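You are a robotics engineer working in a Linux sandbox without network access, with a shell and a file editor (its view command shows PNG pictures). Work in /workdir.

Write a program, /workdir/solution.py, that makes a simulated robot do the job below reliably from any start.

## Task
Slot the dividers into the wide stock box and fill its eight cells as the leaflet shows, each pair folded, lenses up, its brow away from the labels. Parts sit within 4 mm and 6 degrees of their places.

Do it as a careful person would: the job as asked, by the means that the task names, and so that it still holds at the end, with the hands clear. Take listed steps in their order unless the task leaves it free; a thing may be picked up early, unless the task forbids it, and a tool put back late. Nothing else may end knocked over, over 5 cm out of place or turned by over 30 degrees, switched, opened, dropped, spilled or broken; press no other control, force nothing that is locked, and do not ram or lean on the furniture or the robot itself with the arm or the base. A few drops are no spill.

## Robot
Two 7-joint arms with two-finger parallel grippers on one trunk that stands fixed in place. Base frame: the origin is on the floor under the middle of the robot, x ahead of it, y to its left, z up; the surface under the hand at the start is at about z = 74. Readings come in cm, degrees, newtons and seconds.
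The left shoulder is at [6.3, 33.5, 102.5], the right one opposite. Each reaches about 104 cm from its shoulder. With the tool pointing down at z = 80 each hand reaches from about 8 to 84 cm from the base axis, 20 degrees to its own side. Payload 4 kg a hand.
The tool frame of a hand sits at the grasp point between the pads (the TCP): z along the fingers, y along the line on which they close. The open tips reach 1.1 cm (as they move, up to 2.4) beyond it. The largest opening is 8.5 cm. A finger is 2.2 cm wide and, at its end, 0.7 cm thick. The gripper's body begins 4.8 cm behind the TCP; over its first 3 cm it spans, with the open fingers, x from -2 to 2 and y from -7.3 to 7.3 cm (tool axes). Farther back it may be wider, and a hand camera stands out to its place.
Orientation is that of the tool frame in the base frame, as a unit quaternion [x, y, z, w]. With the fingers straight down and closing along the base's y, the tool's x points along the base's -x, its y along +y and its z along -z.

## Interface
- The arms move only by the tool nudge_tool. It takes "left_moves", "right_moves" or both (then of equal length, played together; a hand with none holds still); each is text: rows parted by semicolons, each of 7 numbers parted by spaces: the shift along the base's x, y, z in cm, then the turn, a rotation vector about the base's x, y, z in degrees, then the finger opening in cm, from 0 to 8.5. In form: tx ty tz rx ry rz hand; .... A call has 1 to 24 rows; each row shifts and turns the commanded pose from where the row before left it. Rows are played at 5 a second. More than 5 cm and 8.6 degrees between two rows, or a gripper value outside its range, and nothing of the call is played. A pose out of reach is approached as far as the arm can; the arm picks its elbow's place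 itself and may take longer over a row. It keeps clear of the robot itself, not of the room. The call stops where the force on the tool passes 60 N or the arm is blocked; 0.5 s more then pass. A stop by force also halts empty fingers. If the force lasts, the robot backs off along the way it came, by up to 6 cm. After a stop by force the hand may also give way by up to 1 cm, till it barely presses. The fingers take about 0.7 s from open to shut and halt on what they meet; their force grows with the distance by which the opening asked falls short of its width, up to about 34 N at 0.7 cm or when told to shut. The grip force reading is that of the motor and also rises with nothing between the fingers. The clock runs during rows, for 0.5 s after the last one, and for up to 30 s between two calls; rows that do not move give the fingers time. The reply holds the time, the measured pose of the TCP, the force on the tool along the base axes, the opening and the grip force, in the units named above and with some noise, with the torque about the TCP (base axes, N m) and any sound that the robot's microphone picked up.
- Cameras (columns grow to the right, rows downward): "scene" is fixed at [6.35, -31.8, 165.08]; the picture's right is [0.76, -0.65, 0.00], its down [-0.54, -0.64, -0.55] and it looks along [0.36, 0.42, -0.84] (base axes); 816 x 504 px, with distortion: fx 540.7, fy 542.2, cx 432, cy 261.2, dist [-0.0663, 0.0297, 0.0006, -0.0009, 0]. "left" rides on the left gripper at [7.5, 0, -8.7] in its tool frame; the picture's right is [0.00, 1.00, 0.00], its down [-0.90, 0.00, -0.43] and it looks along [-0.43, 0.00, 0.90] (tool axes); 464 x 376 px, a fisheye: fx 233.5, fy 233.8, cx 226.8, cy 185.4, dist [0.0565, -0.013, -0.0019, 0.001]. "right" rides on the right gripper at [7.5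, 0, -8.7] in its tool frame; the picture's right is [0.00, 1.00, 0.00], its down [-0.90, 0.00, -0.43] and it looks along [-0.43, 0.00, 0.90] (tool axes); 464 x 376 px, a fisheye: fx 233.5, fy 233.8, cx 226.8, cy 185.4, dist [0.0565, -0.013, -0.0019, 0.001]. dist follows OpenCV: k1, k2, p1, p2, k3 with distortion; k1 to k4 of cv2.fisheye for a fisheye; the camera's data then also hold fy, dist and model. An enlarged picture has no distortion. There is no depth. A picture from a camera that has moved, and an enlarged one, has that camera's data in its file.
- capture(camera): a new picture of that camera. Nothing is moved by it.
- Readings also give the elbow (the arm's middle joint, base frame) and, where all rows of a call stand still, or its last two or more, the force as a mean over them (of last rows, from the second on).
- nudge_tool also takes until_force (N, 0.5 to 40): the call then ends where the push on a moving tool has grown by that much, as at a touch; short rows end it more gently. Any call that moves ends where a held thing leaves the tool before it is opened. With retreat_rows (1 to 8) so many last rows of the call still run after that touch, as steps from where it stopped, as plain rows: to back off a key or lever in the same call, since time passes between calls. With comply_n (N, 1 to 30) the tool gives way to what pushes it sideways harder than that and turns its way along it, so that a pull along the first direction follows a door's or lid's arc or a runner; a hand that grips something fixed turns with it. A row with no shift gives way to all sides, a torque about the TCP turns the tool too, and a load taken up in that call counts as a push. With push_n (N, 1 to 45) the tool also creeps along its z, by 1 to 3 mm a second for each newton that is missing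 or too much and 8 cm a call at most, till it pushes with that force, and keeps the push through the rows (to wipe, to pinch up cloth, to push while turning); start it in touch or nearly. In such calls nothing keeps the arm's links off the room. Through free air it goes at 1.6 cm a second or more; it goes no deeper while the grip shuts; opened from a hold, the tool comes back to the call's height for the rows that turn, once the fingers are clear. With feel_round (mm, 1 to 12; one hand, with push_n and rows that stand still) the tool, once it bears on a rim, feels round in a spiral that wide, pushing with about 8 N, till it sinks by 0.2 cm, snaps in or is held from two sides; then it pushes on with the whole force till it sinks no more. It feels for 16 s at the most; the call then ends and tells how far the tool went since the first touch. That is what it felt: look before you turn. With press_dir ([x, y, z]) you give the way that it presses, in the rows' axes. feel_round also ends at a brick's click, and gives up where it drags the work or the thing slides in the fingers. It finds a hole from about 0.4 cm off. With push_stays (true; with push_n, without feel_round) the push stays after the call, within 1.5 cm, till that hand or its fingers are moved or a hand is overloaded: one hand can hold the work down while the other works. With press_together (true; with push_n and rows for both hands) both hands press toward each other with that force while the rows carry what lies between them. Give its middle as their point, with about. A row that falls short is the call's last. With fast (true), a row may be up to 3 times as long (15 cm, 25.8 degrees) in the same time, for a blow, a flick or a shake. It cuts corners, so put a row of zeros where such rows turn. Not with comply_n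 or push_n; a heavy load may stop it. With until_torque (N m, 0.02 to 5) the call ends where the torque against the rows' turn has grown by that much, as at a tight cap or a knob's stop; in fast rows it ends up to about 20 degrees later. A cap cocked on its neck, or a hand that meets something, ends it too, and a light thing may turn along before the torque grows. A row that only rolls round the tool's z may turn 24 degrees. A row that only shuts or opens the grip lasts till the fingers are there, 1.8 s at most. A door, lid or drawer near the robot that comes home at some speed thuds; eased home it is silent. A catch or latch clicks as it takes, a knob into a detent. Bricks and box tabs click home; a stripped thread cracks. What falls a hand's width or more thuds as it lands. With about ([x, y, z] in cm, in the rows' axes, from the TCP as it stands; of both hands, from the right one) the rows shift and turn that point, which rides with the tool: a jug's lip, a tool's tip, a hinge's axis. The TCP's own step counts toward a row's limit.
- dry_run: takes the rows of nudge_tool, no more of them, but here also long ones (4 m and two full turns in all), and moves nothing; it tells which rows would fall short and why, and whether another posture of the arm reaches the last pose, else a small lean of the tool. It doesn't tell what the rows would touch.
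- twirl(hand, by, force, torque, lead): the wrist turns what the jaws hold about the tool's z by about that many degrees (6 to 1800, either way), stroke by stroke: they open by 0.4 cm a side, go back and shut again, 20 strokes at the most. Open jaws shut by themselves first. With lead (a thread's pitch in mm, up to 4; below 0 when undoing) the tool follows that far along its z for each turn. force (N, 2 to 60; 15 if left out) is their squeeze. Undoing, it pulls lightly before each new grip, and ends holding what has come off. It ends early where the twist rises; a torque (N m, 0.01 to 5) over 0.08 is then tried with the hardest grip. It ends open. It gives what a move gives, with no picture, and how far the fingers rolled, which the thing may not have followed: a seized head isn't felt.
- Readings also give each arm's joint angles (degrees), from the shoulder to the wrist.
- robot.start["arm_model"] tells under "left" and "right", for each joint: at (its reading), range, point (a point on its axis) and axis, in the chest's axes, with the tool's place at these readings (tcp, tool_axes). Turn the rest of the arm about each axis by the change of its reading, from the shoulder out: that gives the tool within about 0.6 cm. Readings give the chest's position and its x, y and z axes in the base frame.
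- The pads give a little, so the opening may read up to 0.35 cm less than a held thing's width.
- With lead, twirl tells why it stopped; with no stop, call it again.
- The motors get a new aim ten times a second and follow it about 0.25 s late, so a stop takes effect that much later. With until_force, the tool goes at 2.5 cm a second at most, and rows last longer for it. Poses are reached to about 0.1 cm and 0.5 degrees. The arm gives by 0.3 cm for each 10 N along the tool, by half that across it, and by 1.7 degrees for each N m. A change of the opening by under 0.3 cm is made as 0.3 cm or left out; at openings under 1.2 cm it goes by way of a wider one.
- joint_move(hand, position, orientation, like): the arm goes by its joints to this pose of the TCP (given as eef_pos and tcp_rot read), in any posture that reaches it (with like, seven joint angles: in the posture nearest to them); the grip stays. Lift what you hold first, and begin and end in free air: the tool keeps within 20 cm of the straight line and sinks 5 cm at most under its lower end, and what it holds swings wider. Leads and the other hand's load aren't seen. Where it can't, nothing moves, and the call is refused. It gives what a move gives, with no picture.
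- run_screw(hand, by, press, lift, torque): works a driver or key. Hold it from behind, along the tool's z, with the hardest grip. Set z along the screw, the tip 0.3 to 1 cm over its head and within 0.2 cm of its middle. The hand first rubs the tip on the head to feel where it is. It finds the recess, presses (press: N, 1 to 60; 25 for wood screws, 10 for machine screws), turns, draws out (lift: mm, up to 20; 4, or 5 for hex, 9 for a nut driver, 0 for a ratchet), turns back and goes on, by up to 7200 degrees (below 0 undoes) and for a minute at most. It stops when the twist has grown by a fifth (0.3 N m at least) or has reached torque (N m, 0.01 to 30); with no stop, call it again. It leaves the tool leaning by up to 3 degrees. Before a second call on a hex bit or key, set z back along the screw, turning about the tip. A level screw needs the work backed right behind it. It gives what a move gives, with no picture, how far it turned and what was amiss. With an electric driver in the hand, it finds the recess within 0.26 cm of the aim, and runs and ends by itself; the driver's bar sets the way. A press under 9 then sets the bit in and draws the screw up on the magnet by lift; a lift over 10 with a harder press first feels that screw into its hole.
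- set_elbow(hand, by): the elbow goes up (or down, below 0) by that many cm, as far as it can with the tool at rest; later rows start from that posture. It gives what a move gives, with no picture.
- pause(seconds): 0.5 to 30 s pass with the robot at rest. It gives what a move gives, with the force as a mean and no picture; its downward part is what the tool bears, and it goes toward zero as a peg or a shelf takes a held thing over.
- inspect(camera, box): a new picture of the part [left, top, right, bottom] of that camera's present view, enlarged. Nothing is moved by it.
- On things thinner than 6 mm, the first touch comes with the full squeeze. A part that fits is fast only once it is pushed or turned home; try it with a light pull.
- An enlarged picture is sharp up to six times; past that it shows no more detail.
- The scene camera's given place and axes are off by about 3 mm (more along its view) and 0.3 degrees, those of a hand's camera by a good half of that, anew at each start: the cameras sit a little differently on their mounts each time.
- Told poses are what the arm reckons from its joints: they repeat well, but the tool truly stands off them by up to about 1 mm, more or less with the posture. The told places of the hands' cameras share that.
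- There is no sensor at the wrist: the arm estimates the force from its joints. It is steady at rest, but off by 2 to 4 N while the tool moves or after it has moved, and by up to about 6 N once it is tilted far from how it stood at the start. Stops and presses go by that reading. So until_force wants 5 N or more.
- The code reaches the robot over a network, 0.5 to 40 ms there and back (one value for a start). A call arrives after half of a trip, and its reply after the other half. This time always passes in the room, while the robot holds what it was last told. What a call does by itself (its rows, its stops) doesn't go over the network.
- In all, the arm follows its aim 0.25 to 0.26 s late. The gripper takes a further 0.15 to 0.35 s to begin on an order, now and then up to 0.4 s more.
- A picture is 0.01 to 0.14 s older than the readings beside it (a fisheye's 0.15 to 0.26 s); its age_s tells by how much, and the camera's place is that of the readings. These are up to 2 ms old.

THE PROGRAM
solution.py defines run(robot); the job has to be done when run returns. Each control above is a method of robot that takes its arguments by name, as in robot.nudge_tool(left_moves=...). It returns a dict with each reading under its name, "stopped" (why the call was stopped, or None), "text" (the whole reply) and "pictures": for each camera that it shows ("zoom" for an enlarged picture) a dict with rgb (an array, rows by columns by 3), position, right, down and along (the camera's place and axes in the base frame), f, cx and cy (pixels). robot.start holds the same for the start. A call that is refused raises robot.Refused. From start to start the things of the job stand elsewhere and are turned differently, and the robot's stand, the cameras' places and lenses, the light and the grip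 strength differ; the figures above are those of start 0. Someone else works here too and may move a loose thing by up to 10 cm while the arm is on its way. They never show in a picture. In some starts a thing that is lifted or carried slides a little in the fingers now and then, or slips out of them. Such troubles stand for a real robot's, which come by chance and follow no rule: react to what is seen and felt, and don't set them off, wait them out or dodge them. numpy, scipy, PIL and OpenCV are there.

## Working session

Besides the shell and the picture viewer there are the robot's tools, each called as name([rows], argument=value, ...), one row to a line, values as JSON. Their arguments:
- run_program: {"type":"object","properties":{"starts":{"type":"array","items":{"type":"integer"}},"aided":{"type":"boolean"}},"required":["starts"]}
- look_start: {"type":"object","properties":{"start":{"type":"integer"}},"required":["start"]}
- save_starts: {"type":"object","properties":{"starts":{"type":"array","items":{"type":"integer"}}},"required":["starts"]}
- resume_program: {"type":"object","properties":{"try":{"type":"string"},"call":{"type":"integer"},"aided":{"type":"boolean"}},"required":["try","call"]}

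Start 0 reads:
t: 0.0
left_eef_pos: [50.82, 39.98, 101.81]
left_tcp_rot: [0.0, 1.0, 0.0, 0.001]
left_ft_force: [0.0, 0.0, 0.0]
left_torque: [0.0, 0.0, 0.0]
left_gripper_width: 8.51
left_gripper_force: 0.0
left_joint angles: [31.7, 31.4, 66.7, 87.0, -29.0, 80.7, -143.4]
left_elbow: [25.51, 22.0, 138.1]
right_eef_pos: [53.47, -9.35, 100.48]
right_tcp_rot: [0.0, 1.0, -0.001, 0.001]
right_ft_force: [0.0, 0.0, 0.0]
right_torque: [0.0, 0.0, 0.0]
right_gripper_width: 8.51
right_gripper_force: 0.1
right_joint angles: [9.3, 35.8, -32.4, 69.5, 18.7, 79.7, 140.0]
right_elbow: [30.09, -29.7, 136.79]
chest position: [-0.01, -0.01, 102.48]
chest axes: [[1.0, 0.0, 0.0], [0.0, 1.0, 0.0], [0.0, 0.0, 1.0]]
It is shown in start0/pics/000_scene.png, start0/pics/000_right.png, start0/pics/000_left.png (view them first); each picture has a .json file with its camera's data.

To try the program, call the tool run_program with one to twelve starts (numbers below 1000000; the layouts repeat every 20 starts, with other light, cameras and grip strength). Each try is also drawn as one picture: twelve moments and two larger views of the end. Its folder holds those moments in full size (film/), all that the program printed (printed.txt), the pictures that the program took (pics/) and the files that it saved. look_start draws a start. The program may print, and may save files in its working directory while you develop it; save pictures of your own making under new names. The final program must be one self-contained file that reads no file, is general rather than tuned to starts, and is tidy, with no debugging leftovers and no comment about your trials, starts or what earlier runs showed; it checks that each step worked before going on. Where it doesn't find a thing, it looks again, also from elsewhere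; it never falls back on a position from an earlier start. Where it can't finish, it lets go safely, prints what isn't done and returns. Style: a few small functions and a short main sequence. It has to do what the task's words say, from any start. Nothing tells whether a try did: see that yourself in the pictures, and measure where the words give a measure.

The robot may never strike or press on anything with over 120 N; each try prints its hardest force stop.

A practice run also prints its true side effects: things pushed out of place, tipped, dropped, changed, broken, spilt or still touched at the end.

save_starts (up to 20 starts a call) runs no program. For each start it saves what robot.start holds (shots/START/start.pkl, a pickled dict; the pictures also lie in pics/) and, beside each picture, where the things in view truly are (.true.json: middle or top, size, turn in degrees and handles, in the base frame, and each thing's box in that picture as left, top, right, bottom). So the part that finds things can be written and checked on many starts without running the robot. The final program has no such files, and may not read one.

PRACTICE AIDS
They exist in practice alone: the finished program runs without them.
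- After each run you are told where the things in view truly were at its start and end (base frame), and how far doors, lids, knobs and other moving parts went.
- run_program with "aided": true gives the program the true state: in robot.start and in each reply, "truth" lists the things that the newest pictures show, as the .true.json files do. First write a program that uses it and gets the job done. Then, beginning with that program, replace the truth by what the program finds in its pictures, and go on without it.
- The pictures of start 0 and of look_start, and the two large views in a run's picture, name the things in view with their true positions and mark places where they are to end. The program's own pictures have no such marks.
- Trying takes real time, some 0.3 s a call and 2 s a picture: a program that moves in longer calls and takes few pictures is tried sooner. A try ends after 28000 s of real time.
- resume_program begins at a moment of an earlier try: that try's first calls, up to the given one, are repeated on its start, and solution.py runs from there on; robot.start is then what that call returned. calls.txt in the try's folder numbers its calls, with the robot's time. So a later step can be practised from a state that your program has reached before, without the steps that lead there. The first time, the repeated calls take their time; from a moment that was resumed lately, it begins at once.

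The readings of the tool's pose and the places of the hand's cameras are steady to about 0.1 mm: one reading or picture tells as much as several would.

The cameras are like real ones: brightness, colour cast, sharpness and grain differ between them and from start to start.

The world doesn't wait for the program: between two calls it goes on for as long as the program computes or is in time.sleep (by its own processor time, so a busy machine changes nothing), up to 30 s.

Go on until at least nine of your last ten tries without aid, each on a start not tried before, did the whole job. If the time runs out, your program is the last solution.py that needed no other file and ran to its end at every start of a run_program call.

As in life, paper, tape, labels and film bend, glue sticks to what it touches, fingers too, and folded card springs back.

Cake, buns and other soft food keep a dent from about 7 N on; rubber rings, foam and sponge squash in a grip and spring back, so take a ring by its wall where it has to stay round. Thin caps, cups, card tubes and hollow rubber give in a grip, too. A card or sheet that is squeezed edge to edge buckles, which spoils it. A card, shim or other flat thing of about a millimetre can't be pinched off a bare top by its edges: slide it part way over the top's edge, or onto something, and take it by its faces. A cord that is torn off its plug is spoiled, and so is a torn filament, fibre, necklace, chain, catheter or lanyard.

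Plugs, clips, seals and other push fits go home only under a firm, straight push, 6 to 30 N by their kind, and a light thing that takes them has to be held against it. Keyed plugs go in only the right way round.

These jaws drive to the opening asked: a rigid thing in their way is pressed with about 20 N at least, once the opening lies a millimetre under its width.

```bash
cd /workdir; ls -laR . | head -50; cat start0/pics/*.json; nproc; free -g; python3 -c "import numpy, scipy, cv2, PIL; print(numpy.__version__, scipy.__version__, cv2.__version__, PIL.__version__)"; pip list 2>/dev/null
```

```text
.:
total 16
drwxr-xr-x  4 agent agent 4096 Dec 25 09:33 .
drwxr-xr-x 22 root  root  4096 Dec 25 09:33 ..
drwxr-xr-x  2 agent agent 4096 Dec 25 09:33 pics
drwxr-xr-x  3 agent agent 4096 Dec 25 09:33 start0

./pics:
total 8
drwxr-xr-x 2 agent agent 4096 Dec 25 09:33 .
drwxr-xr-x 4 agent agent 4096 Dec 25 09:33 ..

./start0:
total 12
drwxr-xr-x 3 agent agent 4096 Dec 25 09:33 .
drwxr-xr-x 4 agent agent 4096 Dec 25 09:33 ..
drwxr-xr-x 2 agent agent 4096 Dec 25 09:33 pics

./start0/pics:
total 1116
drwxr-xr-x 2 agent agent   4096 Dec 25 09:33 .
drwxr-xr-x 3 agent agent   4096 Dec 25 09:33 ..
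-rw-r--r-- 1 agent agent    268 Jan  1  1970 000_left.json
-rw-r--r-- 1 agent agent 303702 Jan  1  1970 000_left.png
-rw-r--r-- 1 agent agent    269 Jan  1  1970 000_right.json
-rw-r--r-- 1 agent agent 285518 Jan  1  1970 000_right.png
-rw-r--r-- 1 agent agent    273 Jan  1  1970 000_scene.json
-rw-r--r-- 1 agent agent 528144 Jan  1  1970 000_scene.png
{"position": [43.26, 40.1, 110.41], "right": [-0.0009, 1.0, -0.0005], "down": [0.9012, 0.001, 0.4333], "along": [0.4333, -0.0001, -0.9012], "f": 233.5, "cx": 226.8, "cy": 185.4, "fy": 233.8, "dist": [0.0565, -0.013, -0.0019, 0.001], "model": "fisheye", "age_s": 0.179}{"position": [45.97, -9.22, 109.15], "right": [-0.0006, 1.0, -0.0016], "down": [0.9011, 0.0012, 0.4336], "along": [0.4336, -0.0012, -0.9011], "f": 233.5, "cx": 226.8, "cy": 185.4, "fy": 233.8, "dist": [0.0565, -0.013, -0.0019, 0.001], "model": "fisheye", "age_s": 0.17}{"position": [6.35, -31.8, 165.08], "right": [0.7609, -0.6489, 0.0], "down": [-0.5423, -0.636, -0.5489], "along": [0.3562, 0.4177, -0.8359], "f": 540.7, "cx": 432.0, "cy": 261.2, "fy": 542.2, "dist": [-0.0663, 0.0297, 0.0006, -0.0009, 0], "model": "radial", "age_s": 0.034}2
               total        used        free      shared  buff/cache   available
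Mem:               3           0           3           0           0           3
Swap:              0           0           0
2.3.5 1.16.1 4.12.0 12.3.0
```

View /workdir/start0/pics/000_scene.png

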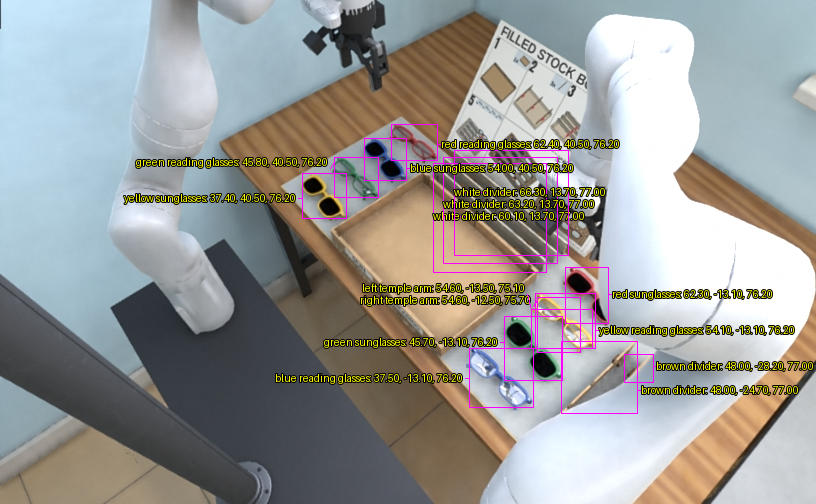

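View /workdir/start0/pics/000_right.png

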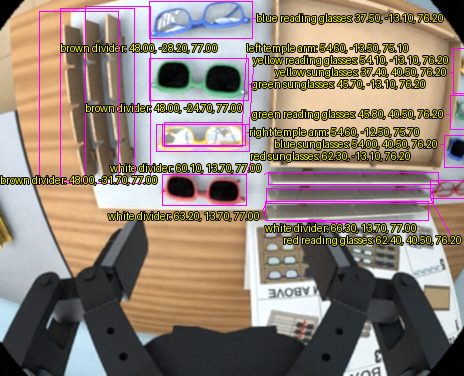

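View /workdir/start0/pics/000_left.png

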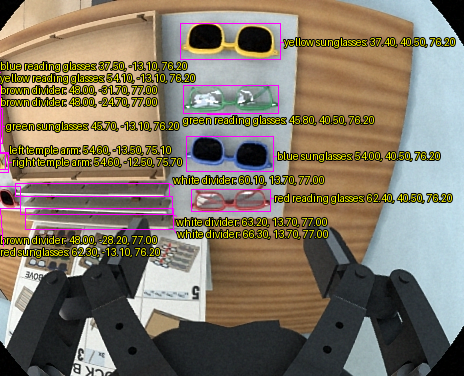

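save_starts(starts=[0,1,2,3,4,5,6,7,8,9,10,11,12,13,14,15,16,17,18,19])

```text
shots/0: start.pkl, pics/000_scene.true.json, pics/000_right.true.json, pics/000_left.true.json
shots/1: start.pkl, pics/000_scene.true.json, pics/000_right.true.json, pics/000_left.true.json
shots/2: start.pkl, pics/000_scene.true.json, pics/000_right.true.json, pics/000_left.true.json
shots/3: start.pkl, pics/000_scene.true.json, pics/000_right.true.json, pics/000_left.true.json
shots/4: start.pkl, pics/000_scene.true.json, pics/000_right.true.json, pics/000_left.true.json
shots/5: start.pkl, pics/000_scene.true.json, pics/000_right.true.json, pics/000_left.true.json
shots/6: start.pkl, pics/000_scene.true.json, pics/000_right.true.json, pics/000_left.true.json
shots/7: start.pkl, pics/000_scene.true.json, pics/000_right.true.json, pics/000_left.true.json
shots/8: start.pkl, pics/000_scene.true.json, pics/000_right.true.json, pics/000_left.true.json
shots/9: start.pkl, pics/000_scene.true.json, pics/000_right.true.json, pics/000_left.true.json
shots/10: start.pkl, pics/000_scene.true.json, pics/000_right.true.json, pics/000_left.true.json
shots/11: start.pkl, pics/000_scene.true.json, pics/000_right.true.json, pics/000_left.true.json
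shots/12: start.pkl, pics/000_scene.true.json, pics/000_right.true.json, pics/000_left.true.json
shots/13: start.pkl, pics/000_scene.true.json, pics/000_right.true.json, pics/000_left.true.json
shots/14: start.pkl, pics/000_scene.true.json, pics/000_right.true.json, pics/000_left.true.json
shots/15: start.pkl, pics/000_scene.true.json, pics/000_right.true.json, pics/000_left.true.json
shots/16: start.pkl, pics/000_scene.true.json, pics/000_right.true.json, pics/000_left.true.json
shots/17: start.pkl, pics/000_scene.true.json, pics/000_right.true.json, pics/000_left.true.json
shots/18: start.pkl, pics/000_scene.true.json, pics/000_right.true.json, pics/000_left.true.json
shots/19: start.pkl, pics/000_scene.true.json, pics/000_right.true.json, pics/000_left.true.json
```

look_start(start=1)

```text
t: 0.0
left_eef_pos: [44.47, 11.46, 106.01]
left_tcp_rot: [0.0, 1.0, -0.001, -0.002]
left_ft_force: [0.0, 0.0, 0.0]
left_torque: [0.0, 0.0, 0.0]
left_gripper_width: 8.51
left_gripper_force: 0.0
left_joint angles: [1.4, 23.4, -41.9, 80.7, 15.3, 81.8, 136.9]
left_elbow: [22.31, 33.31, 141.3]
right_eef_pos: [47.62, -26.18, 104.74]
right_tcp_rot: [0.0, 1.0, 0.0, 0.001]
right_ft_force: [0.0, 0.0, 0.0]
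right_torque: [0.0, 0.0, 0.0]
right_gripper_width: 8.51
right_gripper_force: 0.1
right_joint angles: [-35.7, 35.2, -78.0, 85.8, 34.4, 86.5, 137.9]
right_elbow: [24.68, -47.7, 137.21]
chest position: [0.01, 0.0, 102.46]
chest axes: [[1.0, 0.0004, 0.0], [-0.0004, 1.0, 0.0], [0.0, 0.0, 1.0]]
pictures: runs/002_start1/pics/000_scene.png, runs/002_start1/pics/000_right.png, runs/002_start1/pics/000_left.png
```

```bash
cd /workdir; ls -R shots/0 runs; cat shots/0/pics/000_scene.true.json; echo; python3 -c "
import pickle
d=pickle.load(open('shots/0/start.pkl','rb'))
for k,v in d.items():
    if k=='pictures':
        for c,p in v.items():
            print(c,{a:(b if a!='rgb' else b.shape) for a,b in p.items()})
    else: print(k,repr(v))
"
```

```text
runs:
002_start1

runs/002_start1:
pics

runs/002_start1/pics:
000_left.json
000_left.png
000_right.json
000_right.png
000_scene.json
000_scene.png

shots/0:
pics
start.pkl

shots/0/pics:
000_left.json
000_left.png
000_left.true.json
000_right.json
000_right.png
000_right.true.json
000_scene.json
000_scene.png
000_scene.true.json
{"time_s": 0.0, "things": [{"name": "brown divider", "centre": [48.0, -24.7, 77.0], "size": [23.9, 0.3, 4.2], "yaw": 0.0, "tilt": 0, "foot_top_z": [74.9, 79.1], "box": [561, 341, 637, 413]}, {"name": "white divider", "centre": [60.1, 13.7, 77.0], "size": [32.9, 0.3, 4.2], "yaw": -90.0, "tilt": 0, "foot_top_z": [74.9, 79.1], "box": [433, 163, 546, 272]}, {"name": "brown divider", "centre": [48.0, -28.2, 77.0], "size": [23.9, 0.3, 4.2], "yaw": 0.0, "tilt": 0, "foot_top_z": [74.9, 79.1], "box": [624, 354, 653, 382]}, {"name": "white divider", "centre": [63.2, 13.7, 77.0], "size": [32.9, 0.3, 4.2], "yaw": -90.0, "tilt": 0, "foot_top_z": [74.9, 79.1], "box": [443, 157, 557, 263]}, {"name": "brown divider",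 "centre": [48.0, -31.7, 77.0], "size": [23.9, 0.3, 4.2], "yaw": 0.0, "tilt": 0, "foot_top_z": [74.9, 79.1]}, {"name": "white divider", "centre": [66.3, 13.7, 77.0], "size": [32.9, 0.3, 4.2], "yaw": -90.0, "tilt": 0, "foot_top_z": [74.9, 79.1], "box": [454, 150, 568, 255]}, {"name": "red sunglasses", "centre": [62.3, -13.1, 76.2], "size": [13.7, 4.4, 1.6], "yaw": -94.0, "tilt": 5, "foot_top_z": [74.8, 77.6], "box": [565, 267, 608, 323]}, {"name": "yellow sunglasses", "centre": [37.4, 40.5, 76.2], "size": [13.7, 4.4, 1.6], "yaw": -94.0, "tilt": 5, "foot_top_z": [74.8, 77.6], "box": [302, 173, 346, 218]}, {"name": "green sunglasses", "centre": [45.7, -13.1, 76.2], "size": [13.7, 4.4, 1.6], "yaw": -96.0, "tilt": 5, "foot_top_z": [74.8, 77.6], "box": [504, 316, 562, 380]}, {"name": "blue sunglasses", "centre": [54.0, 40.5, 76.2], "size": [13.7, 4.4, 1.6], "yaw": -96.0, "tilt": 5, "foot_top_z": [74.8, 77.6], "box": [364, 138, 406, 180]}, {"name": "red reading glasses", "centre": [62.4, 40.5, 76.2], "size": [13.7, 3.5, 1.6], "yaw": -85.0, "tilt": 5, "foot_top_z": [74.8, 77.5], "box": [391, 124, 437, 160]}, {"name": "yellow reading glasses", "centre": [54.1, -13.1, 76.2], "size": [13.7, 3.5, 1.6], "yaw": -88.0, "tilt": 5, "foot_top_z": [74.8, 77.5], "box": [535, 293, 595, 348]}, {"name": "green reading glasses", "centre": [45.8, 40.5, 76.2], "size": [13.7, 3.5, 1.6], "yaw": -88.0, "tilt": 5, "foot_top_z": [74.8, 77.5], "box": [334, 157, 378, 197]}, {"name": "blue reading glasses", "centre": [37.5, -13.1, 76.2], "size": [13.7, 3.5, 1.6], "yaw": -85.0, "tilt": 5, "foot_top_z": [74.8, 77.5], "box": [469, 348, 533, 407]}, {"name": "right temple arm", "centre": [54.6, -12.5, 75.7], "moves": "turns", "axis": [-1.0, -0.03, -0.04], "pivot": [54.9, -6.3, 76.3], "now": 87.6, "shut_open":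 [88.0, 0.0], "box": [537, 297, 580, 352]}, {"name": "left temple arm", "centre": [54.6, -13.5, 75.1], "moves": "turns", "axis": [1.0, 0.03, 0.04], "pivot": [55.4, -19.7, 75.1], "now": 85.0, "shut_open": [85.0, 0.0], "box": [531, 309, 592, 348]}]}
stopped None
text 't: 0.0\nleft_eef_pos: [50.82, 39.98, 101.81]\nleft_tcp_rot: [0.0, 1.0, 0.0, 0.001]\nleft_ft_force: [0.0, 0.0, 0.0]\nleft_torque: [0.0, 0.0, 0.0]\nleft_gripper_width: 8.51\nleft_gripper_force: 0.0\nleft_joint angles: [31.7, 31.4, 66.7, 87.0, -29.0, 80.7, -143.4]\nleft_elbow: [25.51, 22.0, 138.1]\nright_eef_pos: [53.47, -9.35, 100.48]\nright_tcp_rot: [0.0, 1.0, -0.001, 0.001]\nright_ft_force: [0.0, 0.0, 0.0]\nright_torque: [0.0, 0.0, 0.0]\nright_gripper_width: 8.51\nright_gripper_force: 0.1\nright_joint angles: [9.3, 35.8, -32.4, 69.5, 18.7, 79.7, 140.0]\nright_elbow: [30.09, -29.7, 136.79]\nchest position: [-0.01, -0.01, 102.48]\nchest axes: [[1.0, 0.0, 0.0], [0.0, 1.0, 0.0], [0.0, 0.0, 1.0]]'
t 0.0
left_eef_pos [50.82, 39.98, 101.81]
left_tcp_rot [0.0, 1.0, 0.0, 0.001]
left_ft_force [0.0, 0.0, 0.0]
left_torque [0.0, 0.0, 0.0]
left_gripper_width 8.51
left_gripper_force 0.0
left_joint angles [31.7, 31.4, 66.7, 87.0, -29.0, 80.7, -143.4]
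left_elbow [25.51, 22.0, 138.1]
right_eef_pos [53.47, -9.35, 100.48]
right_tcp_rot [0.0, 1.0, -0.001, 0.001]
right_ft_force [0.0, 0.0, 0.0]
right_torque [0.0, 0.0, 0.0]
right_gripper_width 8.51
right_gripper_force 0.1
right_joint angles [9.3, 35.8, -32.4, 69.5, 18.7, 79.7, 140.0]
right_elbow [30.09, -29.7, 136.79]
chest position [-0.01, -0.01, 102.48]
chest axes [[1.0, 0.0, 0.0], [0.0, 1.0, 0.0], [0.0, 0.0, 1.0]]
scene {'position': array([  6.35, -31.8 , 165.08]), 'right': array([ 0.7609, -0.6489,  0.    ]), 'down': array([-0.5423, -0.636 , -0.5489]), 'along': array([ 0.3562,  0.4177, -0.8359]), 'f': 540.7, 'cx': 432.0, 'cy': 261.2, 'fy': 542.2, 'dist': array([-0.0663,  0.0297,  0.0006, -0.0009,  0.    ]), 'model': 'radial', 'age_s': 0.034, 'rgb': (504, 816, 3)}
right {'position': array([ 45.97,  -9.22, 109.15]), 'right': array([-6.0e-04,  1.0e+00, -1.6e-03]), 'down': array([0.9011, 0.0012, 0.4336]), 'along': array([ 0.4336, -0.0012, -0.9011]), 'f': 233.5, 'cx': 226.8, 'cy': 185.4, 'fy': 233.8, 'dist': array([ 0.0565, -0.013 , -0.0019,  0.001 ]), 'model': 'fisheye', 'age_s': 0.17, 'rgb': (376, 464, 3)}
left {'position': array([ 43.26,  40.1 , 110.41]), 'right': array([-9.e-04,  1.e+00, -5.e-04]), 'down': array([0.9012, 0.001 , 0.4333]), 'along': array([ 4.333e-01, -1.000e-04, -9.012e-01]), 'f': 233.5, 'cx': 226.8, 'cy': 185.4, 'fy': 233.8, 'dist': array([ 0.0565, -0.013 , -0.0019,  0.001 ]), 'model': 'fisheye', 'age_s': 0.179, 'rgb': (376, 464, 3)}
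arm_model {'left': {'at': [31.74, 31.37, 66.72, 86.96, -29.03, 80.71, -143.4], 'range': [[-175.0, 175.0], [-126.0, 126.0], [-175.0, 175.0], [2.0, 145.0], [-175.0, 175.0], [-117.0, 117.0], [-175.0, 175.0]], 'point': [[6.0, 33.0, -12.84], [6.28, 33.46, 0.0], [15.93, 28.24, 17.96], [25.54, 22.0, 35.62], [42.35, 33.78, 31.98], [50.76, 40.0, 30.28], [50.8, 39.98, 13.53]], 'axis': [[0.0, 0.0, -1.0], [0.5261, 0.8504, 0.0], [0.4427, -0.2739, 0.8538], [-0.4591, 0.7487, 0.4782], [0.7926, 0.5883, -0.1602], [-0.5961, 0.8029, -0.001], [0.0016, 0.0, -1.0]], 'slides': [False, False, False, False, False, False, False], 'tcp': [50.82, 39.98, -0.67], 'tool_axes': [[-1.0, 0.0002, -0.0016], [0.0002, 1.0, 0.0], [0.0016, 0.0, -1.0]]}, 'right': {'at': [9.26, 35.76, -32.42, 69.52, 18.68, 79.69, 139.99], 'range': [[-175.0, 175.0], [-126.0, 126.0], [-175.0, 175.0], [2.0, 145.0], [-175.0, 175.0], [-117.0, 117.0], [-175.0, 175.0]], 'point': [[6.0, -33.0, -12.84], [6.09, -33.53, 0.0], [18.32, -32.18, 17.07], [30.1, -29.72, 34.34], [45.46, -16.06, 30.83], [53.44, -9.35, 28.94], [53.46, -9.35, 12.19]], 'axis': [[0.0, 0.0, 1.0], [-0.161, 0.987, 0.0], [-0.5768, -0.0941, -0.8114], [-0.5652, 0.7631, 0.3133], [-0.7543, -0.6319, 0.1783], [-0.6424, 0.7664, -0.0018], [-0.0017, 0.001, 1.0]], 'slides': [False, False, False, False, False, False, False], 'tcp': [53.48, -9.37, -2.01], 'tool_axes': [[-1.0, 0.0007, -0.0017], [0.0007, 1.0, -0.001], [0.0017, -0.001, -1.0]]}}
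```

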